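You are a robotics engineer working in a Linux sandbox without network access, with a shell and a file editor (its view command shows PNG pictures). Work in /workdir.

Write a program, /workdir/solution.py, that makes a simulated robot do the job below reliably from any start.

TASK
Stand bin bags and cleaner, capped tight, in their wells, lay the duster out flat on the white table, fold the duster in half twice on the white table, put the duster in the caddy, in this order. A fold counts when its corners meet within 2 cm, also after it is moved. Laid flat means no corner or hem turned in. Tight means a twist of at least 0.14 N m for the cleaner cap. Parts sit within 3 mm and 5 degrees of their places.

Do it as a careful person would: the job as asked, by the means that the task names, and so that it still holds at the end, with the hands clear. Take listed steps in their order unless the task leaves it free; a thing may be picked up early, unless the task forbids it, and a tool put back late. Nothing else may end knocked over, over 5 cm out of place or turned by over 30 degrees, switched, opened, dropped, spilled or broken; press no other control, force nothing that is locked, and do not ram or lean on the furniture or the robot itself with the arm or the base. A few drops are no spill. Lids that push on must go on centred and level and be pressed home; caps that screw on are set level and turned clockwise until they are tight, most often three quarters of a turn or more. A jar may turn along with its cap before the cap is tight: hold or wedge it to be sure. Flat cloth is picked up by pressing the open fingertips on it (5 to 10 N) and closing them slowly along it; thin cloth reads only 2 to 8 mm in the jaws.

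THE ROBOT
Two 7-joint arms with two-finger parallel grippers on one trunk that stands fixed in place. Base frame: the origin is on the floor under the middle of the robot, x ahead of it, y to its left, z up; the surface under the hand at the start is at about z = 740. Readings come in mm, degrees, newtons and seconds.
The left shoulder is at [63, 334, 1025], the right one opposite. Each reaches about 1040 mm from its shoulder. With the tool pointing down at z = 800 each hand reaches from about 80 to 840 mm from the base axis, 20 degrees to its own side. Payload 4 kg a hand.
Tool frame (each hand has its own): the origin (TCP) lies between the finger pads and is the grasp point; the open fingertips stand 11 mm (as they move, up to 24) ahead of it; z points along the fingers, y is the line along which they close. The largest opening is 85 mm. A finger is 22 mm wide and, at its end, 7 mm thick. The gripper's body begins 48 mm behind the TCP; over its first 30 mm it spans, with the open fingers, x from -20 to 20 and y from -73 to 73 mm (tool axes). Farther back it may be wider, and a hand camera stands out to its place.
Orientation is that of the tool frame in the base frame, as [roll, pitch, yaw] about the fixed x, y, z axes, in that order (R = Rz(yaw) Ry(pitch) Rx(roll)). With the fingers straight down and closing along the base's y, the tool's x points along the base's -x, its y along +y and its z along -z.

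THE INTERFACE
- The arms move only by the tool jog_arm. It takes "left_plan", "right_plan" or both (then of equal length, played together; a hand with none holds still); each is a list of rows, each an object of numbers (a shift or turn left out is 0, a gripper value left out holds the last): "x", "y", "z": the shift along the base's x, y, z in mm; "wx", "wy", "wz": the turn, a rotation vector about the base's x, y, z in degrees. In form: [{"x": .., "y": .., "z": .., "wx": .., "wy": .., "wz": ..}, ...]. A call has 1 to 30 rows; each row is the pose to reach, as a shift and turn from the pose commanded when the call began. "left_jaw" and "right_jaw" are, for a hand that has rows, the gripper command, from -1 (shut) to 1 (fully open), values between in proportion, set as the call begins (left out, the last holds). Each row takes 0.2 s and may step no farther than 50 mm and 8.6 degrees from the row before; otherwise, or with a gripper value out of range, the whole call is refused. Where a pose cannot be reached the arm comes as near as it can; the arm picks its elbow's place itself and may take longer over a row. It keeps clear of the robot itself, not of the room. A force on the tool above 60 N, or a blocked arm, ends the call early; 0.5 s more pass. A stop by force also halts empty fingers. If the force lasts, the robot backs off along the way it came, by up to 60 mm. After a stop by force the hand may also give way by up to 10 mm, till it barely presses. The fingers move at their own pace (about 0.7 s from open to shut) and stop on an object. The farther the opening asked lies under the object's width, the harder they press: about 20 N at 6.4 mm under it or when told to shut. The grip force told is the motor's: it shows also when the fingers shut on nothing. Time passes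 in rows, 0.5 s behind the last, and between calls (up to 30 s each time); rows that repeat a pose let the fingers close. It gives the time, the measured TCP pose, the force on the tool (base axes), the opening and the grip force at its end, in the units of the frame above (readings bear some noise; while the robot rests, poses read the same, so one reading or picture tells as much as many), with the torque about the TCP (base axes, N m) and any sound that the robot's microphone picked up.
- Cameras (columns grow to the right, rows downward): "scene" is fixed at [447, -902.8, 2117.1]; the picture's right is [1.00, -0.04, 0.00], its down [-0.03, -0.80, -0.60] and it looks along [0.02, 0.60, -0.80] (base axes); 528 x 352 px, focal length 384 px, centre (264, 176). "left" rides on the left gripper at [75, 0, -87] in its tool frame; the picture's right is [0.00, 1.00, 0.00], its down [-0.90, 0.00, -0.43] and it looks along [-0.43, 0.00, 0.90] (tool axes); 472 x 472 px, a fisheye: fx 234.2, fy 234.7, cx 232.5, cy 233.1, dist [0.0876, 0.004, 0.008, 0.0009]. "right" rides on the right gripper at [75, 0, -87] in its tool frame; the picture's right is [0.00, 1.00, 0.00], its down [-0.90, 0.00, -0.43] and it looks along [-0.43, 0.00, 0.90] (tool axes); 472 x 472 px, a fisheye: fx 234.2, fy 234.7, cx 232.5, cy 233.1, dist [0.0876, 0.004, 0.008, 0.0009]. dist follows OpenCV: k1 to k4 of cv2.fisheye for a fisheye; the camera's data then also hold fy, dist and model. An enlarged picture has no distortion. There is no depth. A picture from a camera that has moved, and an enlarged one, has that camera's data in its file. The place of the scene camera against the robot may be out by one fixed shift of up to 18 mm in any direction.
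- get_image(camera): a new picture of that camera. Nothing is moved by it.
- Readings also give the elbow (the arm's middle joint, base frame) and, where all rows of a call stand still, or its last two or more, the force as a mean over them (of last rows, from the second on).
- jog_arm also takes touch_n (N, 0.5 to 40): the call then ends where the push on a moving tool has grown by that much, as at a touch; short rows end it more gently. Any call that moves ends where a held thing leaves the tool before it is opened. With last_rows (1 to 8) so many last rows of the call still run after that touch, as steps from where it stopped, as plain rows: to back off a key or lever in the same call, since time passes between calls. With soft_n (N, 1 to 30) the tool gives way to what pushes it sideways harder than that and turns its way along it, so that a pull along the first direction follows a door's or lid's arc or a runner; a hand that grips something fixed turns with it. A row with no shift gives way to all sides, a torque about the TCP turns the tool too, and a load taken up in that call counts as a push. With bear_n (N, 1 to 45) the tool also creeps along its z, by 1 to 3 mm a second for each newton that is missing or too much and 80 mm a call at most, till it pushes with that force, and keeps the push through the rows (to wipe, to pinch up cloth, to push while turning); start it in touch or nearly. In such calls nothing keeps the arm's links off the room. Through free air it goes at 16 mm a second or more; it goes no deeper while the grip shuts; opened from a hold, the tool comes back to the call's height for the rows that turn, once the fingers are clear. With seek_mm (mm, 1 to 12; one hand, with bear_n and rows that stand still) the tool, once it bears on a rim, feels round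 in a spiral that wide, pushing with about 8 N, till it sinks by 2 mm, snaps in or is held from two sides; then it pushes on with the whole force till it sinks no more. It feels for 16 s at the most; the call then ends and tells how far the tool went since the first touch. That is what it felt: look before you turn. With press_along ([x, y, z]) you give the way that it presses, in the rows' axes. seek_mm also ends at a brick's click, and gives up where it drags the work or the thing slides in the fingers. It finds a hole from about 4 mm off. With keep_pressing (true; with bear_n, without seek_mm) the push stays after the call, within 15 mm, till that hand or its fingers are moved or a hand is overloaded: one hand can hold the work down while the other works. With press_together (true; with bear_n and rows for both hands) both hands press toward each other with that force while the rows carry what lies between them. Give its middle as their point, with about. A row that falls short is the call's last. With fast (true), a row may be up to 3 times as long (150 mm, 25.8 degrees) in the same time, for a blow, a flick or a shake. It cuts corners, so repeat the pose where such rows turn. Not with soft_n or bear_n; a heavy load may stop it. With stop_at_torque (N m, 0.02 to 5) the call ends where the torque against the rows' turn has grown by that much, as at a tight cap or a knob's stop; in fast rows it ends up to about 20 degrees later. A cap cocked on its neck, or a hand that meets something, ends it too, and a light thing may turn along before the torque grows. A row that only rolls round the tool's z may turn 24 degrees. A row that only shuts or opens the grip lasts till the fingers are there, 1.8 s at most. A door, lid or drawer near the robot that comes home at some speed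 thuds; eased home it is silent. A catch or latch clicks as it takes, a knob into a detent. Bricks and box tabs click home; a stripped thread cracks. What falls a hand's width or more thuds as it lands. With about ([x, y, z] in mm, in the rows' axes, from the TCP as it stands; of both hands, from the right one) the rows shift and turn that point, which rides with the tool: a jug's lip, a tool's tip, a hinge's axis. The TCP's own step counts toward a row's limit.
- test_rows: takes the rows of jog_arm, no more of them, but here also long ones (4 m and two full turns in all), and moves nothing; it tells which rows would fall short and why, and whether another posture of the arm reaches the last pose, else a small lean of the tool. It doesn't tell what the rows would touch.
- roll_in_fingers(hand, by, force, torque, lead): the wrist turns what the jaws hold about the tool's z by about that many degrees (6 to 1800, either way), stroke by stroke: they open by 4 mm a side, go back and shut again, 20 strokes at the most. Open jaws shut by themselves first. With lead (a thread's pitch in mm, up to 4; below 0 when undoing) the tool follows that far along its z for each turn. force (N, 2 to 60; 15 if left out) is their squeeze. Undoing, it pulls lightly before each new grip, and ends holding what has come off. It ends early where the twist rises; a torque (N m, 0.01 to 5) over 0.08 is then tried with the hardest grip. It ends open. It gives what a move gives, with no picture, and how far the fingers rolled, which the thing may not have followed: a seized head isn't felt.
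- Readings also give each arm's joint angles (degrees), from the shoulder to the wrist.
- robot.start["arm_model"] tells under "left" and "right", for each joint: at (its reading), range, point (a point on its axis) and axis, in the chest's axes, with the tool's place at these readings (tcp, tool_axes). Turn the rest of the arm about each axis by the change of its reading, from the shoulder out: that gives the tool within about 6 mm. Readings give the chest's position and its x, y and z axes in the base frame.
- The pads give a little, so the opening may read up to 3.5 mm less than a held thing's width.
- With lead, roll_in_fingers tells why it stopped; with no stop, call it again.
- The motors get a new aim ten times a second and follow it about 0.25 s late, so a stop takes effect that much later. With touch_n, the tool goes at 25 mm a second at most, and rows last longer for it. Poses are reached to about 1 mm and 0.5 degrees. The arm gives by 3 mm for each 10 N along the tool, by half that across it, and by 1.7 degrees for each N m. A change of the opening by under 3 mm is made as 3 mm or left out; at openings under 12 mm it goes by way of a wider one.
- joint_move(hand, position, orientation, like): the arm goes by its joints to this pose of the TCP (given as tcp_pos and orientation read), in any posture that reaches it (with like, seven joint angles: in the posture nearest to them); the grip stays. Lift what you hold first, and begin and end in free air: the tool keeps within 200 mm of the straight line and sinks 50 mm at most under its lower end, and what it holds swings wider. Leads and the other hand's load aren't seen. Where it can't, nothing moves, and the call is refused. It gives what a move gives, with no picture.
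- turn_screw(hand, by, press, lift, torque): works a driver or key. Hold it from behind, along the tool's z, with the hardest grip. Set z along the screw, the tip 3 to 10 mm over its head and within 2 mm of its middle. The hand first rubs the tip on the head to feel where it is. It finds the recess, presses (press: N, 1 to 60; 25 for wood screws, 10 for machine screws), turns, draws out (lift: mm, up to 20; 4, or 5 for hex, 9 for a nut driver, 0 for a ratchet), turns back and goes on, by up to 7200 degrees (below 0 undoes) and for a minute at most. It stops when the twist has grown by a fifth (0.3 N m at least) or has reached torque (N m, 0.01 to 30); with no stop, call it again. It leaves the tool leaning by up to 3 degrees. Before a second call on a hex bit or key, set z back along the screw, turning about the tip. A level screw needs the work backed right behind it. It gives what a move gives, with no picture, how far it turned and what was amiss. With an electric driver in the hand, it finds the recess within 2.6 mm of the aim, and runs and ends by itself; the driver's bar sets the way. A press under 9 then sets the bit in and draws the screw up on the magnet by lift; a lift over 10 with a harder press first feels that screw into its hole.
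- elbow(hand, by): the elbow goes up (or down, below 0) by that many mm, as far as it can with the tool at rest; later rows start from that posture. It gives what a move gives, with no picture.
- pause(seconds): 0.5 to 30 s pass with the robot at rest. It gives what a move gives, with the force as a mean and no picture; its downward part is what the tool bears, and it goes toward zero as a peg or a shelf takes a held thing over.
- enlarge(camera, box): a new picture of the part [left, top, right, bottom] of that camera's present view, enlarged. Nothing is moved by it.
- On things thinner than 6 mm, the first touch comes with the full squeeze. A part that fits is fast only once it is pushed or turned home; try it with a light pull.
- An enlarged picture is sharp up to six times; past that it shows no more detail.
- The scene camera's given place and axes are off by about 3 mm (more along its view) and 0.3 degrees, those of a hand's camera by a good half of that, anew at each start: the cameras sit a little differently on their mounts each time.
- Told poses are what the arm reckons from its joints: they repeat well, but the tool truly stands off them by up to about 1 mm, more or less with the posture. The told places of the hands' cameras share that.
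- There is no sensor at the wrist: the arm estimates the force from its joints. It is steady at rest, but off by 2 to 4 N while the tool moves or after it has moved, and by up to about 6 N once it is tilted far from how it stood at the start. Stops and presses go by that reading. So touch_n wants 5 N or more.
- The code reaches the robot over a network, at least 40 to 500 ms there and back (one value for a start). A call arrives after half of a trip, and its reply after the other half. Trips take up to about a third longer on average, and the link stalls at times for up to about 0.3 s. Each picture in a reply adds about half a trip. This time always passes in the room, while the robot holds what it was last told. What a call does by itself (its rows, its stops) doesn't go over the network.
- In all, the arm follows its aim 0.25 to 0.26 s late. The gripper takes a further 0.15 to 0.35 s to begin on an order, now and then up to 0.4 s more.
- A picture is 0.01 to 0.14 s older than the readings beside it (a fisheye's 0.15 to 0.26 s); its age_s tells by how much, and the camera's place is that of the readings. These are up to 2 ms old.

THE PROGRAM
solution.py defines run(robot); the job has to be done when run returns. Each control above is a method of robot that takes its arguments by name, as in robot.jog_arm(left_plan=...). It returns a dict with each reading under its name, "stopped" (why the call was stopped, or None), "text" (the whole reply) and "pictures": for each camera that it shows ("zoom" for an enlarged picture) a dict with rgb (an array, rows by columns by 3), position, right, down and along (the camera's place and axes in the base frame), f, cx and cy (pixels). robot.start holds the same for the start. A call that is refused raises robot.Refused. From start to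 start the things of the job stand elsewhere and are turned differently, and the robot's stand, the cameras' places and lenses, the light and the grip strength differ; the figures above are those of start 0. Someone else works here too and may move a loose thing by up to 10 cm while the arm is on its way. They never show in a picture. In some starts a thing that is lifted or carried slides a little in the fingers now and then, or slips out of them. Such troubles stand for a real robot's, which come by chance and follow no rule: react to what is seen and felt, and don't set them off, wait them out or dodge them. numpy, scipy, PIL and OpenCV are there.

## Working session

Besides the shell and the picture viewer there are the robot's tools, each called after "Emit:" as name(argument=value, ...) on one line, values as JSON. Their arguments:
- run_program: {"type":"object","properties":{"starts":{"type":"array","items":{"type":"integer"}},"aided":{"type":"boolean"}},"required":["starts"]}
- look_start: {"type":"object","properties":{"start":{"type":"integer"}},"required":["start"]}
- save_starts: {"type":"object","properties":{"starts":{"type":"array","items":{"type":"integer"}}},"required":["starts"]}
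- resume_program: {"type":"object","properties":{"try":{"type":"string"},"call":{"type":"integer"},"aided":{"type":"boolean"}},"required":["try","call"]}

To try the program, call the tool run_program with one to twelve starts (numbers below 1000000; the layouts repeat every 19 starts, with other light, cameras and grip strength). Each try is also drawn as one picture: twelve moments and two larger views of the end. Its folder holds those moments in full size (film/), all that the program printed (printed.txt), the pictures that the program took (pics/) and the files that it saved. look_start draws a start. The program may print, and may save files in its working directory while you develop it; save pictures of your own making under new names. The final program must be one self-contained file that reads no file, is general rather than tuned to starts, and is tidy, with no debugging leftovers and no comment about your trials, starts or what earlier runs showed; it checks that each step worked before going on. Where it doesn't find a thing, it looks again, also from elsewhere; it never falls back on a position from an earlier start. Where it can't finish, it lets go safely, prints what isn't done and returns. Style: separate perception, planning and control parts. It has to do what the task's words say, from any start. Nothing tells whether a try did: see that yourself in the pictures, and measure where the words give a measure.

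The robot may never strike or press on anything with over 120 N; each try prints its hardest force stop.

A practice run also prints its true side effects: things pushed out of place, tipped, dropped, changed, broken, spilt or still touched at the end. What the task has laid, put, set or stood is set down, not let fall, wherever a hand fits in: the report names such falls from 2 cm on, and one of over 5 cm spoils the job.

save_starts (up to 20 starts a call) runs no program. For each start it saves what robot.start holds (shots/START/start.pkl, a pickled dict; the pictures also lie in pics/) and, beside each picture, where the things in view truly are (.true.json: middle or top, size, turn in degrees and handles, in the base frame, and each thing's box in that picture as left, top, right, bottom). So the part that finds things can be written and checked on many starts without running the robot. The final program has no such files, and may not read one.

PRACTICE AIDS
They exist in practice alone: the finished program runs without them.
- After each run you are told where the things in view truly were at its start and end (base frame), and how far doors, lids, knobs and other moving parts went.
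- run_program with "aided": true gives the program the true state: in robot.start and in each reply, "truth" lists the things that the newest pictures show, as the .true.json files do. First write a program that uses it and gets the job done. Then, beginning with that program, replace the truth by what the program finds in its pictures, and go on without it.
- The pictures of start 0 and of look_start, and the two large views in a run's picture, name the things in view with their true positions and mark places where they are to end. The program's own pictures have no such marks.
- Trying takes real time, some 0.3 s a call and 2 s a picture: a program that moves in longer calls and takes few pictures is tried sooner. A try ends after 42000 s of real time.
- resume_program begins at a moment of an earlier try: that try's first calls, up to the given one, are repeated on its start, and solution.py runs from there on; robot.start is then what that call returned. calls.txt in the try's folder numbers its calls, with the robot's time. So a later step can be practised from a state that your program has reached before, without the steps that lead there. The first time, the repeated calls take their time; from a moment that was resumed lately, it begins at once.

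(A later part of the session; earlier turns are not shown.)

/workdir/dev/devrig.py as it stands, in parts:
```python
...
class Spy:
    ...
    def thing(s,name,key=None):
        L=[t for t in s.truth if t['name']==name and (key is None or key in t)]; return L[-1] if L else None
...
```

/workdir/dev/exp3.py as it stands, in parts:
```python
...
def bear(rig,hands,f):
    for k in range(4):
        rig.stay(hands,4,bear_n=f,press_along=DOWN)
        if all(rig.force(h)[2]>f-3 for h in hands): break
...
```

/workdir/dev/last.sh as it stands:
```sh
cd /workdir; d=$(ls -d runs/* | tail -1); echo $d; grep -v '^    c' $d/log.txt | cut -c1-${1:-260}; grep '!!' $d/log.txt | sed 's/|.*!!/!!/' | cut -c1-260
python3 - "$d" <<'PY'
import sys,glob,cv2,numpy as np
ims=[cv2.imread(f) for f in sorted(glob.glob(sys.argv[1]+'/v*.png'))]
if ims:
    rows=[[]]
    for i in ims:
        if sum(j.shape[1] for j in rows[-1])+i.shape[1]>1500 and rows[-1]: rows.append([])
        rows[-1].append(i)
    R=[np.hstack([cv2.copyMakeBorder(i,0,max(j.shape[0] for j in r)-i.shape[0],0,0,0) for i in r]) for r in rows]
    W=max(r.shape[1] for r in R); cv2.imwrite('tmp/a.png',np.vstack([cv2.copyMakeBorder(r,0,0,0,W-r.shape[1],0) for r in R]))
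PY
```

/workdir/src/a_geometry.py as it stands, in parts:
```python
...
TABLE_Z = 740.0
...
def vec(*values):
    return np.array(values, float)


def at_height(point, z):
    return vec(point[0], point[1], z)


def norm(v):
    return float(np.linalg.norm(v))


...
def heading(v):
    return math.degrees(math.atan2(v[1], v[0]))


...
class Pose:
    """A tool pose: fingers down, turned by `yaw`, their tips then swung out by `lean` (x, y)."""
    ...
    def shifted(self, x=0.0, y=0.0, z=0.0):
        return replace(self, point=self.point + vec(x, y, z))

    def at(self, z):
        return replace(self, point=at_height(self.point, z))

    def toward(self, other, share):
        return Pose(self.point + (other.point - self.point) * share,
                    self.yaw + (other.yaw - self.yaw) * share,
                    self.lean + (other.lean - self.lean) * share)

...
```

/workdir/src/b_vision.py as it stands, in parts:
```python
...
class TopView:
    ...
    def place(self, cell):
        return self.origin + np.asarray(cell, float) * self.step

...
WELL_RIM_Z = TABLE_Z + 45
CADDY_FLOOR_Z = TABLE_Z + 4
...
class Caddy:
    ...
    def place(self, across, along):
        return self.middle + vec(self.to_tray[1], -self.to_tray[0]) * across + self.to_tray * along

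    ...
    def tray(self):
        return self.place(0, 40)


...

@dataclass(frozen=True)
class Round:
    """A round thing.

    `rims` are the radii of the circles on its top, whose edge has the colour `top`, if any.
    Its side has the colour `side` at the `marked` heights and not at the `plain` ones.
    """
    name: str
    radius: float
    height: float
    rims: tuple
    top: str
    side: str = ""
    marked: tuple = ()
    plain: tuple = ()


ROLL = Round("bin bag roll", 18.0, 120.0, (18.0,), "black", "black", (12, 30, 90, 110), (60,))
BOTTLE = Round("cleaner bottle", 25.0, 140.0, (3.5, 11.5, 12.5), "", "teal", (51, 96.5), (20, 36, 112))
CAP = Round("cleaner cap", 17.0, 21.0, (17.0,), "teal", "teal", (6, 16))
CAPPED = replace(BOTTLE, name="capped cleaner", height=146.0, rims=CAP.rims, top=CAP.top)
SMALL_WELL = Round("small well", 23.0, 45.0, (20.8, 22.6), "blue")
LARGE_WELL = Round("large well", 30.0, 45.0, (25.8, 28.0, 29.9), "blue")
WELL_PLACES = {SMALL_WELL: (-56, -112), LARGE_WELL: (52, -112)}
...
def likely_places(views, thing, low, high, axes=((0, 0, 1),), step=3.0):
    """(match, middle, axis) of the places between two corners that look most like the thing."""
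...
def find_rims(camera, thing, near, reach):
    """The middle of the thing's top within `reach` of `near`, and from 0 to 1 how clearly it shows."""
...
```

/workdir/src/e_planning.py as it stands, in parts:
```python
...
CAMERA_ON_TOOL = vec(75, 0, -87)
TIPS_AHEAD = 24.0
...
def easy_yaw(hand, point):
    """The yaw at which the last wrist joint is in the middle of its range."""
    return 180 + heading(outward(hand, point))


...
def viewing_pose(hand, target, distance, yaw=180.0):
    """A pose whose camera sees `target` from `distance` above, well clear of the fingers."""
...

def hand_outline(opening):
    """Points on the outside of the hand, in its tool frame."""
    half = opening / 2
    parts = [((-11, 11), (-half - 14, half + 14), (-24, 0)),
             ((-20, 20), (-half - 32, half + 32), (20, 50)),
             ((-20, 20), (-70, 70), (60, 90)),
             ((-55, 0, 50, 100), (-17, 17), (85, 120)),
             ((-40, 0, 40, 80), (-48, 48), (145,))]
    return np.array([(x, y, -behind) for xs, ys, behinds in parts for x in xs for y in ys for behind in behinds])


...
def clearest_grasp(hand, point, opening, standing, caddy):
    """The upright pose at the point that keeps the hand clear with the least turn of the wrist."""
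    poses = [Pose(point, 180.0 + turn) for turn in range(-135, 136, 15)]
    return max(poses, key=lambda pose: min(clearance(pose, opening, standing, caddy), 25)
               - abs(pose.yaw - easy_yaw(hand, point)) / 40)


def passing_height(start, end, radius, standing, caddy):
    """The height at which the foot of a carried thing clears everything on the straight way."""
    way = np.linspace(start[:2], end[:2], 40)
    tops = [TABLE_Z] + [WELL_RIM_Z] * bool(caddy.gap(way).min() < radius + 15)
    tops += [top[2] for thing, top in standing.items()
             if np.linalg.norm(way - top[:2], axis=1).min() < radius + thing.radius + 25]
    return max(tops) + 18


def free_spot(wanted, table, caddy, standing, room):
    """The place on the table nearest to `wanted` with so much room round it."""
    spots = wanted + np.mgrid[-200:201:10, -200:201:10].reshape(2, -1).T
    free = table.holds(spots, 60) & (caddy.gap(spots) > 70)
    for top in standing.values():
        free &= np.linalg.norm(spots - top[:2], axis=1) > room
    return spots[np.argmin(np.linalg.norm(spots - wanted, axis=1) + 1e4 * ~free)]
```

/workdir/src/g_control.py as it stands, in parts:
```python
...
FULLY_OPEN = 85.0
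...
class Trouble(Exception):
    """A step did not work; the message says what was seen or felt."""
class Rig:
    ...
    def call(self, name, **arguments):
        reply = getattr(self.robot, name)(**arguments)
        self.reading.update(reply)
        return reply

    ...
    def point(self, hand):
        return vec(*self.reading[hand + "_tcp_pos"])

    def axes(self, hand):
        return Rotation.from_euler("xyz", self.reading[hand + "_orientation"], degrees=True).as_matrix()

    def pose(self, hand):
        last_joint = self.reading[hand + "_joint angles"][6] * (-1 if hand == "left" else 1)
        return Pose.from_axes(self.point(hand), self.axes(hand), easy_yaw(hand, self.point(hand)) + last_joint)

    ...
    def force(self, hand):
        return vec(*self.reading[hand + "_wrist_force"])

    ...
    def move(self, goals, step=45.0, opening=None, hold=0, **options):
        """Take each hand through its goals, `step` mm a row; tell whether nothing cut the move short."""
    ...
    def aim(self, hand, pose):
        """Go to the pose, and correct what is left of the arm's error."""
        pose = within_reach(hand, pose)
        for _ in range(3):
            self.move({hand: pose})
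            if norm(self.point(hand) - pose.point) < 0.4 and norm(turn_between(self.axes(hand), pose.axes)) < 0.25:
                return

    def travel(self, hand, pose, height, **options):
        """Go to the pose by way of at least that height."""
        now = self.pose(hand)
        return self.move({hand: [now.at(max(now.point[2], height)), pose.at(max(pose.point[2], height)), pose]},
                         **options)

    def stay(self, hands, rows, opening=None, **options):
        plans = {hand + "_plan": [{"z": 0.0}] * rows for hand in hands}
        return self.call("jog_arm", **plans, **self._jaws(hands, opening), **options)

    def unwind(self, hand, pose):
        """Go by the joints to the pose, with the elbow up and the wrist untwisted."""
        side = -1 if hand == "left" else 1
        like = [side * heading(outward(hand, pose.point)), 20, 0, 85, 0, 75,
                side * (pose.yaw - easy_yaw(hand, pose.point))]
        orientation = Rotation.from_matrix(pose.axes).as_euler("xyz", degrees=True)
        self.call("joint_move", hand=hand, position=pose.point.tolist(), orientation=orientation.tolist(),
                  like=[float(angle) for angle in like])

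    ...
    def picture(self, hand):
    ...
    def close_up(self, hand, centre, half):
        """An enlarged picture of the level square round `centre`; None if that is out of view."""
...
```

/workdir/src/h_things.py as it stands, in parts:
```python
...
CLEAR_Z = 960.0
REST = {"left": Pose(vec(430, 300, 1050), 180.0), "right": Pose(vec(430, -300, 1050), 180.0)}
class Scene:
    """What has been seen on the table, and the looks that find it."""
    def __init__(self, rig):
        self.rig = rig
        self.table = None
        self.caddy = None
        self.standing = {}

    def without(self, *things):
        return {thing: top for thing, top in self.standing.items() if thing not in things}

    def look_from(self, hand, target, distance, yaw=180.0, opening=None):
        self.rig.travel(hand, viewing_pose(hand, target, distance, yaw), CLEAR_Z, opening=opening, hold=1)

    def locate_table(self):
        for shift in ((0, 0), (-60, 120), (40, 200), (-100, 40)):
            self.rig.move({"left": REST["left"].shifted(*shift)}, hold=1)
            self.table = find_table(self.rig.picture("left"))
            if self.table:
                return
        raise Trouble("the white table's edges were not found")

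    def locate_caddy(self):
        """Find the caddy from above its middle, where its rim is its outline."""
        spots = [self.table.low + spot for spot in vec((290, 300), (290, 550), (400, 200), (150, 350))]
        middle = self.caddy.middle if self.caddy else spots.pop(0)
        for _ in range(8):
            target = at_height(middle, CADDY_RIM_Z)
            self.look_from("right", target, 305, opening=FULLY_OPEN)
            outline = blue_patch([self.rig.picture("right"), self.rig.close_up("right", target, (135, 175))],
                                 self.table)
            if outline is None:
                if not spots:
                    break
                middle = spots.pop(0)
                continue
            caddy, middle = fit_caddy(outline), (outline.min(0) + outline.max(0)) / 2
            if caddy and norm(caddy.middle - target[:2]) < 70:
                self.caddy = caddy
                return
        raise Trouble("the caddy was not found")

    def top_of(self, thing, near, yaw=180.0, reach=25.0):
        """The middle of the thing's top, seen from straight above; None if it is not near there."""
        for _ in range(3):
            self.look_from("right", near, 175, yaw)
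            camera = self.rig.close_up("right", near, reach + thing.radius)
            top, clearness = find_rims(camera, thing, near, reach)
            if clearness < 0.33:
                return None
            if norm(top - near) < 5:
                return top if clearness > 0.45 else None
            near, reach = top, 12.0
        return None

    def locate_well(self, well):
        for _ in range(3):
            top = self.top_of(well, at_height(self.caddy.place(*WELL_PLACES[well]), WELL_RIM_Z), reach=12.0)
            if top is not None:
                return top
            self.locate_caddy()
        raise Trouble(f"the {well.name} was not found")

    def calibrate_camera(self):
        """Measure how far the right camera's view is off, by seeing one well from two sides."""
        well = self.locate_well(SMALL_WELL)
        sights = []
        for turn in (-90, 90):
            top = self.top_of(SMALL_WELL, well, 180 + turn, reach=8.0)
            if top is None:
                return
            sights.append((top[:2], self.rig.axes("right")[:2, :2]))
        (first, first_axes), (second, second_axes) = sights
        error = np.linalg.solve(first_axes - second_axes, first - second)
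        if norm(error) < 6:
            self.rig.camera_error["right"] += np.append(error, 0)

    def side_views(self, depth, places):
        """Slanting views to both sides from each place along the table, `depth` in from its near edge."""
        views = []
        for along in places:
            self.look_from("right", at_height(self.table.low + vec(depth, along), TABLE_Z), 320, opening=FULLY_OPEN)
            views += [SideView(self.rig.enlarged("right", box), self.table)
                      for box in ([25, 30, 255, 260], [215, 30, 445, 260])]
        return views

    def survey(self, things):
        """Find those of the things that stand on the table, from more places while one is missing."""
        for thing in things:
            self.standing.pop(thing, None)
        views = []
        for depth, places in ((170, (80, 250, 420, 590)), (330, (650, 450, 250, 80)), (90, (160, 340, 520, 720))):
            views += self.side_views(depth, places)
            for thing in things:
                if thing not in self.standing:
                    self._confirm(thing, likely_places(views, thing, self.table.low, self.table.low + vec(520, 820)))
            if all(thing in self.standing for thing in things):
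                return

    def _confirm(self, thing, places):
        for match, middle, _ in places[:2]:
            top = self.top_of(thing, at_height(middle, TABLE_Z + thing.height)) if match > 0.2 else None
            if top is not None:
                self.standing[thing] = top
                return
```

```bash
cd /workdir; sh dev/last.sh 200
```

```text
runs/029_start15
[3 t=143 r=6] hover z [ 483.6 -161.   914. ] yaw 372 f [1.5 0.1 2.2] tz -0.18 ltz 0.1 cap [483.0, -161.0, 899.0] 22.0 0 [888.0, 909.0] bottle [484.0, -161.0, 810.0] 79.0
[4 t=146 r=15] touch z [ 483.8 -160.8  898.1] yaw 372 f [0.1 1.7 2.5] tz 0.03 ltz 0.25 cap [484.0, -161.0, 883.0] 22.0 0 [872.0, 893.0] bottle [484.0, -161.0, 810.0] 79.0
[6 t=148 r=21] bear z [ 484.1 -160.6  898.1] yaw 372 f [0.6 1.  6.7] tz -0.04 ltz 0.33 cap [484.0, -161.0, 883.0] 22.0 0 [872.0, 893.0] bottle [484.0, -161.0, 810.0] 79.0
[7 t=149 r=24] first z [ 483.9 -161.2  897.8] yaw 352 f [ 1.7 -0.1  6.8] tz -0.39 ltz 0.25 cap [484.0, -161.0, 883.0] 2.0 0 [872.0, 893.0] bottle [484.0, -161.0, 810.0] 79.0
[8 t=150 r=30] turn  z [ 484.1 -161.3  897.6] yaw 328 f [-0.9 -0.1  8.2] tz -0.04 ltz 0.23 cap [484.0, -161.0, 882.0] -22.0 0 [872.0, 893.0] bottle [484.0, -161.0, 810.0] 79.0
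[9 t=152 r=35] turn  z [ 484.1 -161.7  897.4] yaw 304 f [ 0.4 -0.7  9.2] tz -0.06 ltz 0.02 cap [484.0, -161.0, 882.0] -46.0 0 [872.0, 893.0] bottle [484.0, -161.0, 810.0] 79.0
[10 t=153 r=39] turn  z [ 484.1 -161.5  897.2] yaw 280 f [-0.3 -1.5  7.8] tz -0.2 ltz -0.39 cap [484.0, -161.0, 882.0] -70.0 0 [871.0, 893.0] bottle [484.0, -161.0, 810.0] 79.0
[11 t=154 r=44] turn  z [ 484.1 -161.5  897. ] yaw 256 f [-0.1 -0.1  7.8] tz 0.04 ltz -0.42 cap [484.0, -161.0, 882.0] -94.0 0 [871.0, 892.0] bottle [484.0, -161.0, 810.0] 79.0
[12 t=156 r=49] turn  z [ 483.9 -161.3  896.6] yaw 232 f [-1.5  1.1  7.5] tz -0.12 ltz -0.41 cap [484.0, -161.0, 882.0] -118.0 0 [871.0, 892.0] bottle [484.0, -161.0, 810.0] 79.0
[13 t=157 r=54] turn  z [ 483.9 -161.2  896.4] yaw 208 f [-1.6 -0.7  7.7] tz 0.08 ltz -0.46 cap [484.0, -161.0, 881.0] -142.0 0 [871.0, 892.0] bottle [484.0, -161.0, 810.0] 79.0
[14 t=159 r=59] turn  z [ 484.  -161.2  896.2] yaw 184 f [-1.4 -0.3  7.9] tz 0.13 ltz -0.48 cap [484.0, -161.0, 881.0] -166.0 0 [871.0, 892.0] bottle [484.0, -161.0, 810.0] 79.0
[15 t=160 r=64] turn  z [ 484.2 -161.3  896.2] yaw 160 f [-2.6  0.   8.6] tz -0.19 ltz -0.43 cap [484.0, -161.0, 881.0] 170.0 0 [870.0, 891.0] bottle [484.0, -161.0, 810.0] 79.0
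[16 t=161 r=68] turn  z [ 484.  -161.4  896. ] yaw 136 f [-1.7  1.1  5.6] tz -0.21 ltz -0.4 cap [484.0, -161.0, 881.0] 146.0 0 [870.0, 891.0] bottle [484.0, -161.0, 810.0] 79.0
[17 t=163 r=72] turn  z [ 484.2 -161.3  895.8] yaw 112 f [-1.4  1.3  8.4] tz -0.04 ltz -0.06 cap [484.0, -161.0, 881.0] 122.0 0 [870.0, 891.0] bottle [484.0, -161.0, 810.0] 79.0
[18 t=164 r=78] turn  z [ 484.2 -161.4  895.5] yaw 88 f [-1.4 -0.1  9. ] tz -0.05 ltz -0.24 cap [484.0, -161.0, 880.0] 98.0 0 [870.0, 891.0] bottle [484.0, -161.0, 810.0] 79.0
[19 t=165 r=83] turn  z [ 484.2 -161.5  895.3] yaw 64 f [-0.6  0.7  9. ] tz -0.03 ltz 0.06 cap [484.0, -161.0, 880.0] 74.0 0 [870.0, 891.0] bottle [484.0, -161.0, 810.0] 79.0
[20 t=167 r=87] turn  z [ 484.2 -161.6  895.1] yaw 40 f [-0.7 -0.3  5.3] tz -0.15 ltz -0.21 cap [484.0, -161.0, 880.0] 50.0 0 [869.0, 890.0] bottle [484.0, -161.0, 810.0] 79.0
[23 t=175 r=108] back z [ 484.7 -161.5  895.9] yaw 230 f [1.  2.5 1.6] tz -0.22 ltz -0.15 cap [484.0, -161.0, 880.0] 50.0 0 [869.0, 890.0] bottle [484.0, -161.0, 810.0] 79.0
[24 t=177 r=112] regrip z [ 483.9 -161.7  895.6] yaw 230 f [-0.2  2.2  2.3] tz -0.25 ltz -0.1 cap [484.0, -161.0, 880.0] 50.0 0 [869.0, 890.0] bottle [484.0, -161.0, 810.0] 79.0
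[25 t=178 r=116] turn  z [ 484.  -161.7  895.4] yaw 206 f [-1.2 -0.2  7.9] tz -0.02 ltz -0.14 cap [484.0, -161.0, 880.0] 26.0 0 [869.0, 890.0] bottle [484.0, -161.0, 810.0] 79.0
[26 t=179 r=120] turn  z [ 484.1 -161.6  895.2] yaw 182 f [0.1 2.6 6.6] tz -0.26 ltz -0.16 cap [484.0, -161.0, 880.0] 2.0 0 [869.0, 890.0] bottle [484.0, -161.0, 810.0] 79.0
[27 t=182 r=127] turn  z [ 483.9 -161.3  894.8] yaw 158 f [-1.7 -0.8  8.8] tz -0.2 ltz -0.21 cap [484.0, -162.0, 879.0] -22.0 0 [869.0, 890.0] bottle [484.0, -161.0, 810.0] 79.0
[28 t=183 r=132] turn  z [ 484.  -161.3  894.6] yaw 134 f [-1.3  1.1  9.4] tz -0.11 ltz -0.03 cap [484.0, -162.0, 879.0] -46.0 0 [869.0, 890.0] bottle [484.0, -162.0, 810.0] 79.0
[29 t=184 r=136] turn  z [ 484.1 -161.2  894.4] yaw 110 f [-0.8  1.   6.7] tz 0.05 ltz 0.02 cap [484.0, -161.0, 879.0] -70.0 0 [868.0, 889.0] bottle [484.0, -161.0, 810.0] 79.0
[30 t=186 r=140] turn  z [ 484.2 -161.5  894.4] yaw 86 f [-0.7  1.1  8.3] tz -0.17 ltz 0.18 cap [484.0, -162.0, 879.0] -94.0 0 [868.0, 889.0] bottle [484.0, -161.0, 810.0] 79.0
[31 t=187 r=145] turn  z [ 484.4 -161.5  894.2] yaw 62 f [-0.5  1.9 10.3] tz -0.04 ltz 0.0 cap [484.0, -161.0, 879.0] -118.0 0 [868.0, 889.0] bottle [484.0, -161.0, 810.0] 79.0
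[32 t=188 r=150] turn  z [ 484.4 -161.6  894. ] yaw 38 f [-1.8  1.5  9. ] tz -0.05 ltz -0.11 cap [484.0, -161.0, 878.0] -142.0 0 [868.0, 889.0] bottle [484.0, -161.0, 810.0] 79.0
[35 t=197 r=173] back z [ 483.4 -161.7  893.3] yaw 227 f [0.5 0.8 1.8] tz -0.09 ltz -0.08 cap [484.0, -161.0, 878.0] -142.0 0 [868.0, 889.0] bottle [484.0, -161.0, 810.0] 79.0
[36 t=198 r=177] regrip z [ 483.5 -161.8  893.5] yaw 227 f [0.9 0.5 1.9] tz -0.07 ltz -0.1 cap [484.0, -161.0, 878.0] -142.0 0 [868.0, 889.0] bottle [484.0, -161.0, 810.0] 79.0
[37 t=200 r=181] turn  z [ 483.7 -161.7  893.3] yaw 204 f [-2.3  0.8 10. ] tz -0.04 ltz -0.21 cap [484.0, -161.0, 878.0] -166.0 0 [868.0, 889.0] bottle [484.0, -161.0, 810.0] 79.0
[38 t=201 r=186] turn  z [ 483.5 -161.3  893.1] yaw 180 f [-0.2  0.4  7.9] tz -0.14 ltz -0.17 cap [484.0, -161.0, 878.0] 170.0 0 [867.0, 888.0] bottle [484.0, -161.0, 810.0] 79.0
[39 t=202 r=190] turn  z [ 483.6 -161.3  892.9] yaw 155 f [-0.7  0.   9.4] tz -0.04 ltz 0.0 cap [484.0, -161.0, 878.0] 146.0 0 [867.0, 888.0] bottle [484.0, -161.0, 810.0] 79.0
[40 t=204 r=193] turn  z [ 483.5 -160.9  892.9] yaw 132 f [-1.   1.1  8.2] tz -0.09 ltz 0.01 cap [484.0, -161.0, 878.0] 122.0 0 [867.0, 888.0] bottle [484.0, -161.0, 810.0] 79.0
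[41 t=205 r=197] turn  z [ 483.7 -160.8  892.8] yaw 107 f [0.3 0.6 6.6] tz -0.07 ltz -0.05 cap [484.0, -161.0, 877.0] 98.0 0 [867.0, 888.0] bottle [484.0, -161.0, 810.0] 79.0
[42 t=206 r=203] turn  z [ 483.8 -160.9  892.5] yaw 84 f [1.9 1.5 7.9] tz -0.06 ltz 0.22 cap [484.0, -161.0, 877.0] 74.0 0 [867.0, 888.0] bottle [484.0, -161.0, 810.0] 79.0
[43 t=208 r=206] turn  z [ 484.  -161.   892.4] yaw 60 f [0.6 1.1 8.8] tz -0.11 ltz 0.36 cap [484.0, -161.0, 877.0] 50.0 0 [866.0, 887.0] bottle [484.0, -161.0, 810.0] 79.0
[44 t=209 r=211] turn  z [ 483.9 -161.1  891.8] yaw 36 f [-2.3 -0.7  9.5] tz 0.15 ltz -0.04 cap [484.0, -161.0, 877.0] 26.0 0 [866.0, 887.0] bottle [484.0, -161.0, 810.0] 79.0
[47 t=218 r=233] back z [ 483.3 -161.   891.9] yaw 226 f [1.6 0.5 2.3] tz -0.13 ltz 0.16 cap [484.0, -161.0, 877.0] 27.0 0 [866.0, 887.0] bottle [484.0, -161.0, 810.0] 79.0
[48 t=219 r=237] regrip z [ 483.6 -161.4  891.9] yaw 226 f [2.4 0.8 2.4] tz -0.07 ltz 0.25 cap [484.0, -161.0, 877.0] 27.0 0 [866.0, 887.0] bottle [484.0, -161.0, 810.0] 79.0
[49 t=221 r=242] turn stopped in row 3 (ri z [ 483.8 -160.3  891.9] yaw 214 f [ 0.5 -0.8  3.2] tz -0.21 ltz 0.37 cap [483.0, -161.0, 877.0] 22.0 0 [866.0, 887.0] bottle [483.0, -161.0, 810.0] 79.0
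[50 t=221 r=243] : [261.0, -283.1, 1392.0]
right joints allow a turn about the tool's z of: [240.0, -220.0]
chest position: [0.0, 0.1, 1024.7]
chest axes: [[1.0, 0.0, 0.0], [0.0, 1.0, 0.0], [0.0, 0.0, 1.0]]
stopped in row 3 (right hand): the torque grew by the amount asked; the commanded pose is now the measured one
[51 t=222 r=247] open z [ 483.8 -160.1  891.9] yaw 215 f [-0.3  1.1  1.4] tz -0.02 ltz 0.0 cap [483.0, -161.0, 877.0] 22.0 0 [866.0, 887.0] bottle [483.0, -161.0, 810.0] 79.0
    c4 t=146.0 jog_arm touch_n=7 !! stopped in row 12 (right hand): the force on the tool changed by as much as was asked; the commanded pose now lies on the row's line, as far along as the tool got # 
    c49 t=220.7 jog_arm bear_n=8 stop_at_torque=0.5 !! stopped in row 3 (right hand): the torque grew by the amount asked; the commanded pose is now the measured one # 
```

```bash
cd /workdir; tail -6 runs/029_start15/calls.txt | cut -c1-80; cat > tmp/trials.py <<'E'
h='right'
def st(n):
    c=spy.thing('cleaner cap','centre'); b=spy.thing('cleaner bottle','centre')
    spy.say(n,'z',rig.point(h)[2],'yaw',round(rig.pose(h).yaw,1),'tz',rig.reading['right_ft_torque'][2],'ltz',rig.reading['left_ft_torque'][2],'cap',c['yaw'],c['foot_top_z'],'bottle',b['yaw'],rig.reading['right_grip_force'])
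rig.picture('left'); st('start')
for k in range(16):
    d=1.5 if k<10 else 6
    r=rig.call('jog_arm',right_plan=[dict(wz=-d)]*2); st('step')
rig.stay([h],2,opening=50); st('open')
E
```

```text
133 216.8 s jog_arm
134 217.8 s jog_arm
135 219.3 s jog_arm
136 220.7 s jog_arm
137 220.7 s enlarge
138 222.1 s jog_arm
```

Emit:
resume_program(try="029_start15", call=135, aided=true)

```text
start 15: the program ran to its end; ended at 236 s after 18 calls; force stops 0; side effects: cleaner is still touched; picture: runs/030_start15/film.png
truly, at the start (base frame, mm): cleaner bottle middle [534.0, -470.0, 810.0], turned 79.0 degrees; bin bag roll middle [508.0, -242.0, 800.0], turned 61.0 degrees; cleaner cap middle [518.0, -24.0, 750.0], turned -141.0 degrees; duster middle [637.0, 404.0, 761.0], its own corners [[525.0, 452.0, 751.0], [625.0, 305.0, 745.0], [634.0, 338.0, 803.0], [678.0, 548.0, 743.0]], 32% lying open; white table top [690.0, 40.0, 740.0], turned -90.0 degrees; caddy top [670.0, -230.0, 744.0], turned -90.0 degrees; caddy middle [670.0, -270.0, 762.0], turned -90.0 degrees
truly, at the end (base frame, mm): cleaner bottle middle [484.0, -161.0, 810.0], turned 79.0 degrees; bin bag roll middle [614.0, -382.0, 804.0], turned 61.0 degrees; cleaner cap middle [484.0, -161.0, 877.0], turned 22.0 degrees; duster middle [637.0, 404.0, 761.0], its own corners [[525.0, 452.0, 751.0], [625.0, 305.0, 745.0], [634.0, 338.0, 803.0], [678.0, 548.0, 743.0]], 32% lying open; white table top [690.0, 40.0, 740.0], turned -90.0 degrees; caddy top [670.0, -230.0, 744.0], turned -90.0 degrees; caddy middle [670.0, -270.0, 762.0], turned -90.0 degrees
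```

```bash
cd /workdir; sh dev/last.sh 200
```

```text
runs/030_start15
[1 t=219 r=1] start z 892.1 yaw 226.1 tz -0.07 ltz 0.25 cap 27.0 [866.0, 887.0] bottle 79.0 28.5
[2 t=220 r=4] step z 892.1 yaw 225.0 tz 0.18 ltz -0.08 cap 26.0 [866.0, 887.0] bottle 79.0 29.1
[3 t=221 r=8] step z 892.1 yaw 223.7 tz 0.23 ltz -0.08 cap 25.0 [866.0, 887.0] bottle 79.0 28.5
[4 t=222 r=12] step z 892.1 yaw 222.2 tz 0.13 ltz -0.07 cap 24.0 [866.0, 887.0] bottle 79.0 28.7
[5 t=223 r=15] step z 892.0 yaw 220.5 tz 0.31 ltz -0.09 cap 22.0 [866.0, 887.0] bottle 79.0 29.0
[6 t=224 r=19] step z 892.0 yaw 219.2 tz 0.18 ltz -0.1 cap 22.0 [866.0, 887.0] bottle 79.0 28.0
[7 t=225 r=22] step z 892.1 yaw 217.9 tz 0.38 ltz -0.2 cap 22.0 [866.0, 887.0] bottle 79.0 28.8
[8 t=226 r=25] step z 892.1 yaw 216.8 tz 0.48 ltz -0.37 cap 21.0 [866.0, 887.0] bottle 79.0 28.8
[9 t=227 r=29] step z 892.1 yaw 215.4 tz 0.54 ltz -0.34 cap 21.0 [866.0, 887.0] bottle 78.0 29.3
[10 t=228 r=33] step z 892.1 yaw 213.9 tz 0.38 ltz -0.39 cap 21.0 [866.0, 887.0] bottle 78.0 28.3
[11 t=229 r=36] step z 892.2 yaw 212.3 tz 0.38 ltz -0.56 cap 21.0 [866.0, 887.0] bottle 78.0 28.6
[12 t=230 r=40] step z 892.2 yaw 205.9 tz 0.27 ltz -0.38 cap 21.0 [866.0, 887.0] bottle 79.0 29.2
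[13 t=231 r=43] step z 892.1 yaw 200.0 tz 0.21 ltz -0.34 cap 21.0 [866.0, 887.0] bottle 79.0 28.8
[14 t=232 r=46] step z 892.1 yaw 193.7 tz 0.0 ltz -0.27 cap 22.0 [866.0, 887.0] bottle 79.0 28.2
[15 t=233 r=49] step z 892.0 yaw 187.9 tz 0.11 ltz -0.39 cap 21.0 [866.0, 887.0] bottle 79.0 28.9
[16 t=234 r=53] step z 892.0 yaw 182.0 tz 0.46 ltz -0.45 cap 21.0 [866.0, 887.0] bottle 78.0 28.5
[17 t=235 r=57] step z 892.0 yaw 175.9 tz 0.15 ltz -0.38 cap 21.0 [866.0, 887.0] bottle 79.0 28.7
[18 t=236 r=61] open z 892.0 yaw 175.3 tz -0.24 ltz 0.02 cap 22.0 [866.0, 887.0] bottle 79.0 0.0
```

```bash
cd /workdir; grep -E '^    c(20|21|32|33|44|45) ' runs/029_start15/log.txt | sed 's/p=.*tz=/tz=/' | cut -c1-90
python3 - <<'E'
s=open('src/e_planning.py').read()
i=s.index('def passing_height'); j=s.index('def free_spot')
s=s[:i]+'''def passing_height(start, end, load, standing, caddy):
    """The height at which the hand and its load clear everything on the straight way."""
    way = np.linspace(start[:2], end[:2], 40)
    heights = [TABLE_Z + load.hang]
    if caddy.gap(way).min() < load.thing.radius + 15:
        heights.append(WELL_RIM_Z + load.hang)
    for thing, top in standing.items():
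        gap = np.linalg.norm(way - top[:2], axis=1).min() - thing.radius
        if gap < load.thing.radius + 20:
            heights.append(top[2] + load.hang)
        if gap < 110:
            heights.append(top[2] + TIPS_AHEAD)
    return max(heights) + 20


'''+s[j:]
s=s.replace('''def hand_outline(''','''@dataclass(frozen=True)
class Hold:
    """How a thing is held from above: how far its foot hangs below the TCP, and how wide it is there."""
    thing: Round
    hang: float
    width: float


HOLDS = {hold.thing: hold for hold in (Hold(ROLL, 98, 36), Hold(BOTTLE, 102, 50), Hold(CAP, 26, 34),
                                       Hold(CAPPED, 150, 34))}


def side_hold(top):
    """The left hand's pose round a standing bottle, its camera uppermost and clear of the cap."""
    return Pose(at_height(top + vec(0, 3, 0), TABLE_Z + 40), 90.0, vec(0, -75))


def hand_outline(''')
open('src/e_planning.py','w').write(s)
s=open('src/b_vision.py').read().replace("height=146.0","height=147.0"); open('src/b_vision.py','w').write(s)
s=open('src/g_control.py').read()
s=s.replace('''    # Moves
''','''    def twist(self, hand):
        return self.reading[hand + "_ft_torque"][2]

    # Moves
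''')
s=s.replace('''    def unwind(self''','''    def bear(self, hands, force):
        """Creep down till each hand presses with about that force."""
        for _ in range(4):
            self.stay(hands, 4, bear_n=force, press_along=[0, 0, -1])
            if all(self.force(hand)[2] > force - 3 for hand in hands):
                return

    def roll(self, hand, angle, **options):
        """Turn the hand about the upright, anticlockwise seen from above."""
        steps = math.ceil(abs(angle) / (10 if options else 20))
        rows = [{"wz": angle * (step + 1) / steps} for step in range(steps)]
        return self.call("jog_arm", **{hand + "_plan": rows + rows[-1:]}, **options)

    def unwind(self''')
open('src/g_control.py','w').write(s)

s=open('src/h_things.py').read()
s=s.replace("        self.standing = {}\n","        self.standing = {}\n        self.load = None\n")
i=s.index('    def look_from'); j=s.index('    def locate_table')
s=s[:i]+'''    def go(self, pose, opening=None):
        """Take the right hand to the pose over whatever stands in the way, and check its load."""
        if not self.load:
            self.rig.travel("right", pose, CLEAR_Z, opening=opening, hold=1)
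            return
        height = passing_height(self.rig.point("right"), pose.point, self.load, self.standing, self.caddy)
        self.rig.travel("right", pose, height, step=30, hold=1)
        self.check_load()

    def check_load(self):
        if self.rig.opening("right") < self.load.width - 6:
            thing, self.load = self.load.thing, None
            raise Trouble(f"the {thing.name} is not between the fingers")

    def look_from(self, target, distance, yaw=180.0):
        if self.load:
            distance = max(distance, WELL_RIM_Z + 20 + self.load.hang - CAMERA_ON_TOOL[2] - target[2])
        self.go(viewing_pose("right", target, distance, yaw), opening=FULLY_OPEN)

'''+s[j:]
s=s.replace('self.look_from("right", target, 305, opening=FULLY_OPEN)','self.look_from(target, 305)').replace('self.look_from("right", near, 175, yaw)','self.look_from(near, 175, yaw)').replace('self.look_from("right", at_height(self.table.low + vec(depth, along), TABLE_Z), 320, opening=FULLY_OPEN)','self.look_from(at_height(self.table.low + vec(depth, along), TABLE_Z), 320)')
i=s.index('    def top_of'); j=s.index('    def calibrate_camera')
s=s[:i]+'''    def top_of(self, thing, near, yaw=180.0, reach=25.0):
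        """The middle of the thing's top, seen from straight above; None if it is not near there."""
        for look in range(4):
            self.look_from(near, 175, yaw)
            camera = self.rig.close_up("right", near, reach + thing.radius)
            top, clearness = find_rims(camera, thing, near, reach)
            if clearness > 0.5 and norm(top - near) < 5:
                return top
            if clearness > 0.35 and norm(top - near) >= 5:
                near, reach = top, 12.0
            elif look == 0 or clearness > 0.35:
                yaw += 40 if yaw < 200 else -40
            else:
                break
        return None

    def locate_well(self, well):
        """The well's rim, seen with the hand over the tray."""
        for _ in range(3):
            near = at_height(self.caddy.place(*WELL_PLACES[well]), WELL_RIM_Z)
            top = self.top_of(well, near, heading(self.caddy.to_tray), reach=10.0)
            if top is not None:
                return top
            self.locate_caddy()
        raise Trouble(f"the {well.name} was not found")

'''+s[j:]
i=s.index('    def calibrate_camera'); j=s.index('    def side_views')
s=s[:i]+'''    def calibrate_camera(self):
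        """Measure how far the right camera's view is off, by seeing one well from two sides."""
        first = self.locate_well(SMALL_WELL)
        first_axes = self.rig.axes("right")
        second = self.top_of(SMALL_WELL, first, self.rig.pose("right").yaw + 170, reach=8.0)
        if second is not None:
            error = np.linalg.solve((first_axes - self.rig.axes("right"))[:2, :2], (first - second)[:2])
            if norm(error) < 6:
                self.rig.camera_error["right"] += np.append(error, 0)

'''+s[j:]
i=s.index('    def survey')
s=s[:i]+'''    def survey(self, things):
        """Find the things where they stand on the table, looking from more places while one is missing."""
        self.standing = self.without(*things)
        views = []
        for depth, places in ((170, (80, 250, 420, 590)), (330, (650, 450, 250, 80)), (90, (160, 340, 520, 720))):
            views += self.side_views(depth, places)
            for thing in things:
                if thing not in self.standing:
                    self._confirm(thing, likely_places(views, thing, self.table.low, self.table.low + vec(520, 820)))
            if all(thing in self.standing for thing in things):
                return

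    def _confirm(self, thing, places):
        for match, middle, _ in places[:2]:
            top = self.top_of(thing, at_height(middle, TABLE_Z + thing.height)) if match > 0.25 else None
            if top is not None:
                self.standing[thing] = top
                return

    def locate(self, thing):
        """The thing's top as it stands now, searched for anew if it is not where it was last seen."""
        top = self.top_of(thing, self.standing[thing]) if thing in self.standing else None
        if top is None:
            self.survey([thing])
            if thing not in self.standing:
                raise Trouble(f"the {thing.name} was not found standing on the table")
            top = self.standing[thing]
        self.standing[thing] = top
        return top


# ----------------------------------------------------------------------
# Bin bags and cleaner
# ----------------------------------------------------------------------

class Stowing:
    """Stands the bin bags and the cleaner, capped tight, in their wells."""

    LEAST_TWIST = 0.22

    def __init__(self, rig, scene):
        self.rig, self.scene = rig, scene

    def persist(self, step, *arguments, tries=5):
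        """Do the step, and begin it anew with empty hands as long as it meets trouble."""
        for left in reversed(range(tries)):
            try:
                return step(*arguments)
            except Trouble as trouble:
                print(f"Trouble: {trouble}.")
                self.free_hands()
                if not left:
                    raise

    def free_hands(self):
        if self.scene.load:
            try:
                self.set_on_table(self.rig.point("right")[:2])
            except Trouble as trouble:
                print(f"Trouble: {trouble}.")
        self.let_go_of_bottle()
        self.scene.go(self.rig.pose("right").at(CLEAR_Z))

    # Picking and placing

    def pick(self, thing):
        rig, scene, hold = self.rig, self.scene, HOLDS[thing]
        top = scene.locate(thing)
        opening = hold.width + 26
        pose = clearest_grasp("right", top + vec(0, 0, hold.hang - thing.height), opening, scene.without(thing),
                              scene.caddy)
        scene.go(pose.at(top[2] + 35), opening)
        rig.aim("right", pose.at(top[2] + 35))
        if not rig.move({"right": pose}, touch_n=10):
            raise Trouble(f"the fingers met something on their way round the {thing.name}")
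        rig.stay(["right"], 3, opening=0)
        if abs(rig.opening("right") - hold.width + 1) > 4:
            rig.stay(["right"], 2, opening=opening)
            raise Trouble(f"the fingers did not close on the {thing.name}")
        scene.load = hold
        del scene.standing[thing]

    def lower(self, place, rim_z, floor_z):
        """Lower the load from above `rim_z` till it stands on `floor_z`; tell whether it got there."""
        rig, hang = self.rig, self.scene.load.hang
        above = Pose(at_height(place, rim_z + hang + 14), rig.pose("right").yaw)
        self.scene.go(above)
        rig.aim("right", above)
        for seek in (True, False):
            rig.move({"right": rig.pose("right").at(floor_z + hang + 1)}, touch_n=7, step=3)
            self.scene.check_load()
            rig.stay(["right"], 3, bear_n=6)
            if rig.point("right")[2] - hang < max(floor_z + 12 * (rim_z - floor_z > 20 or rim_z == floor_z),
                                                  floor_z + 4):
                return True
            if seek and rim_z > floor_z:
                rig.stay(["right"], 2, bear_n=10, seek_mm=6)
        return False

    def let_go(self, floor_z):
        rig, scene = self.rig, self.scene
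        hold, scene.load = scene.load, None
        scene.standing[hold.thing] = at_height(rig.point("right"), floor_z + hold.thing.height)
        rig.stay(["right"], 2, opening=hold.width + 22)
        rig.move({"right": rig.pose("right").at(CLEAR_Z)}, step=30)

    def set_on_table(self, wanted, room=100):
        scene = self.scene
        for _ in range(3):
            spot = free_spot(wanted, scene.table, scene.caddy, scene.standing, room)
            if self.lower(spot, TABLE_Z, TABLE_Z):
                break
            wanted = spot + vec(60, 40)
        self.let_go(TABLE_Z)

    def stand_in_well(self, thing, well):
        scene = self.scene
        self.pick(thing)
        rim = scene.locate_well(well)
        if not self.lower(rim, WELL_RIM_Z, CADDY_FLOOR_Z):
            raise Trouble(f"the {thing.name} did not go down into the {well.name}")
        self.let_go(CADDY_FLOOR_Z)
        top = scene.top_of(thing, scene.standing[thing], reach=12.0)
        if top is None or norm((top - rim)[:2]) > 4:
            raise Trouble(f"the {thing.name} is not seen upright in the {well.name}")

    # The cap

    def cap_cleaner(self):
        """Stand the bottle where both hands reach it, hold it, set the cap on and turn it tight."""
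        scene = self.scene
        if CAPPED not in scene.standing:
            site = vec(max(scene.table.low[0] + 90, 400), scene.caddy.middle[1] + 240)
            site = free_spot(site, scene.table, scene.caddy, scene.without(BOTTLE), 140)
            if BOTTLE not in scene.standing or norm(scene.standing[BOTTLE][:2] - site) > 30:
                self.pick(BOTTLE)
                self.set_on_table(site, 140)
            self.pick(CAP)
            self.hold_bottle(BOTTLE)
            self.set_cap_on()
        else:
            self.hold_bottle(CAPPED)
        self.tighten_cap()
        self.let_go_of_bottle()

    def hold_bottle(self, bottle):
        rig, scene = self.rig, self.scene

        def seen():
            top = scene.top_of(bottle, scene.standing[bottle])
            if top is None:
                del scene.standing[bottle]
                raise Trouble("the bottle is not where it was set down")
            scene.standing[bottle] = top
            return side_hold(top)

        hold = seen()
        rig.move({"left": [Pose(at_height(hold.point + vec(0, 260, 0), CLEAR_Z), hold.yaw, hold.lean * 0.7),
                           hold.backed(75).shifted(z=60), hold.backed(75)]}, opening=FULLY_OPEN)
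        hold = seen()
        rig.aim("left", hold.backed(70))
        if not rig.move({"left": hold}, touch_n=10):
            raise Trouble("the left hand met something on its way round the bottle")
        rig.stay(["left"], 3, opening=0)
        if abs(rig.opening("left") - 2 * bottle.radius + 2) > 4:
            raise Trouble("the left hand did not close on the bottle")
        seen()

    def let_go_of_bottle(self):
        rig = self.rig
        pose = rig.pose("left")
        if norm(pose.lean) > 45:
            rig.stay(["left"], 2, opening=FULLY_OPEN)
            rig.move({"left": [pose.backed(75), pose.backed(75).shifted(y=60, z=120), REST["left"]]},
                     step=[20, 45, 45])

    def set_cap_on(self):
        rig, scene = self.rig, self.scene
        neck = scene.standing[BOTTLE]
        if not self.lower(neck, neck[2], neck[2] - 9):
            raise Trouble("the cap did not go down over the neck")
        rig.stay(["right"], 2, opening=50)
        scene.load = None
        del scene.standing[BOTTLE]
        scene.standing[CAPPED] = at_height(neck, TABLE_Z + CAPPED.height)

    def tighten_cap(self):
        """Turn the cap stroke by stroke till, twice running, it bears a twist well over the one asked for."""
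        rig = self.rig
        top = self.scene.standing[CAPPED]
        grip = Pose(top + vec(0, 0, 8), easy_yaw("right", top) + 80)
        firm = 0
        for _ in range(12):
            if norm((rig.point("right") - top)[:2]) > 5:
                self.scene.go(grip.shifted(z=35), 56)
            rig.move({"right": grip}, opening=50)
            rig.aim("right", grip)
            rig.stay(["right"], 2, opening=0)
            if abs(rig.opening("right") - 2 * CAP.radius) > 3:
                raise Trouble("the fingers did not close on the cap")
            rig.stay(["right"], 3, bear_n=8)
            start = rig.point("right")[2]
            rig.roll("right", -30 if firm else -160, bear_n=8, stop_at_torque=0.45)
            sunk = start - rig.point("right")[2]
            rig.roll("right", -8)
            borne = rig.twist("right") - rig.twist("left")
            rig.stay(["right"], 2, opening=50)
            twist = (borne - rig.twist("right") + rig.twist("left")) / 2
            print(f"Cap stroke: sank {sunk:.1f} mm, twist {twist:.2f} N m.")
            firm = firm + 1 if twist > self.LEAST_TWIST else 0
            grip = grip.shifted(z=-min(max(sunk, 0), 1.5))
            if firm == 2:
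                rig.move({"right": rig.pose("right").at(CLEAR_Z)}, step=30)
                return
        raise Trouble("the cap did not get tight")
'''
open('src/h_things.py','w').write(s)
s=open('src/a_geometry.py').read()
s=s.replace('''    def toward(self''','''    def backed(self, distance):
        return replace(self, point=self.point - self.axes[:, 2] * distance)

    def toward(self''')
open('src/a_geometry.py','w').write(s)
E
cat > tmp/trials.py <<'E'
S.print=spy.say
for h in ('right','left'): rig.unwind(h,REST[h])
sc=Scene(rig); sc.locate_table(); sc.locate_caddy(); sc.calibrate_camera(); spy.say('camera error',rig.camera_error['right'])
sc.survey([ROLL,BOTTLE,CAP]); st=Stowing(rig,sc)
st.persist(st.stand_in_well,ROLL,SMALL_WELL); st.persist(st.cap_cleaner); st.persist(st.stand_in_well,CAPPED,LARGE_WELL)
rig.move({'right':REST['right']}); rig.picture('right'); spy.say('END',[(t['name'],t['centre'],t['tilt'],t['foot_top_z']) for t in spy.truth if 'tilt' in t])
E
```

```text
    c20 t=166.8 jog_arm bear_n=8 stop_at_torque=0.5 |r n=4 tz=-0.15 o=33.1 g=28.3 j=[44,32
    c21 t=168.8 jog_arm right_jaw=0.18 |r n=2 tz=-0.15 o=50.4 g=0.1 j=[45,31,34,99,-21,56,
    c32 t=188.4 jog_arm bear_n=8 stop_at_torque=0.5 |r n=4 tz=-0.05 o=33.8 g=28.7 j=[45,32
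    c33 t=190.2 jog_arm right_jaw=0.18 |r n=2 tz=-0.11 o=50.0 g=0.0 j=[45,32,36,98,-22,57,
    c44 t=209.2 jog_arm bear_n=8 stop_at_torque=0.5 |r n=4 tz=0.15 o=33.5 g=28.7 j=[46,32,
    c45 t=211.2 jog_arm right_jaw=0.18 |r n=2 tz=-0.12 o=50.4 g=0.0 j=[46,32,36,100,-22,55
```

Emit:
run_program(starts=[18,16], aided=true)

```text
start 18: the program ran to its end; ended at 237 s after 207 calls; force stops 0; side effects: none; picture: runs/031_start18/film.png
truly, at the start (base frame, mm): cleaner bottle middle [392.0, -294.0, 810.0], turned 120.0 degrees; bin bag roll middle [402.0, -70.0, 800.0], turned -179.0 degrees; cleaner cap middle [363.0, -468.0, 750.0], turned -158.0 degrees; duster middle [605.0, 329.0, 758.0], its own corners [[485.0, 289.0, 763.0], [594.0, 242.0, 748.0], [757.0, 299.0, 753.0], [633.0, 481.0, 743.0]], 39% lying open; white table top [590.0, 40.0, 740.0], turned -90.0 degrees; caddy top [570.0, -230.0, 744.0], turned -90.0 degrees; caddy middle [570.0, -270.0, 762.0], turned -90.0 degrees
truly, at the end (base frame, mm): cleaner bottle middle [392.0, -294.0, 810.0], turned 120.0 degrees; bin bag roll middle [370.0, -173.0, 758.0], turned 92.0 degrees; cleaner cap middle [363.0, -468.0, 750.0], turned -158.0 degrees; duster middle [605.0, 329.0, 758.0], its own corners [[485.0, 289.0, 763.0], [594.0, 242.0, 748.0], [757.0, 299.0, 753.0], [633.0, 481.0, 743.0]], 39% lying open; white table top [590.0, 40.0, 740.0], turned -90.0 degrees; caddy top [570.0, -230.0, 744.0], turned -90.0 degrees

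start 16: the program ran to its end; ended at 303 s after 248 calls; force stops 0; side effects: none; picture: runs/031_start16/film.png
truly, at the start (base frame, mm): cleaner bottle middle [455.0, -404.0, 810.0], turned 114.0 degrees; bin bag roll middle [439.0, -482.0, 800.0], turned -100.0 degrees; cleaner cap middle [469.0, -298.0, 750.0], turned 47.0 degrees; duster middle [671.0, 268.0, 761.0], its own corners [[555.0, 311.0, 751.0], [660.0, 167.0, 745.0], [661.0, 194.0, 791.0], [730.0, 406.0, 743.0]], 32% lying open; white table top [690.0, -10.0, 740.0], turned -90.0 degrees; caddy top [670.0, -280.0, 744.0], turned -90.0 degrees; caddy middle [670.0, -320.0, 762.0], turned -90.0 degrees
truly, at the end (base frame, mm): cleaner bottle middle [455.0, -404.0, 810.0], turned 114.0 degrees; bin bag roll middle [439.0, -482.0, 800.0], turned -100.0 degrees; cleaner cap middle [469.0, -298.0, 750.0], turned 47.0 degrees; duster middle [671.0, 268.0, 761.0], its own corners [[555.0, 311.0, 751.0], [660.0, 167.0, 745.0], [661.0, 194.0, 791.0], [730.0, 406.0, 743.0]], 32% lying open; white table top [690.0, -10.0, 740.0], turned -90.0 degrees; caddy top [670.0, -280.0, 744.0], turned -90.0 degrees; caddy middle [670.0, -320.0, 762.0], turned -90.0 degrees
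```

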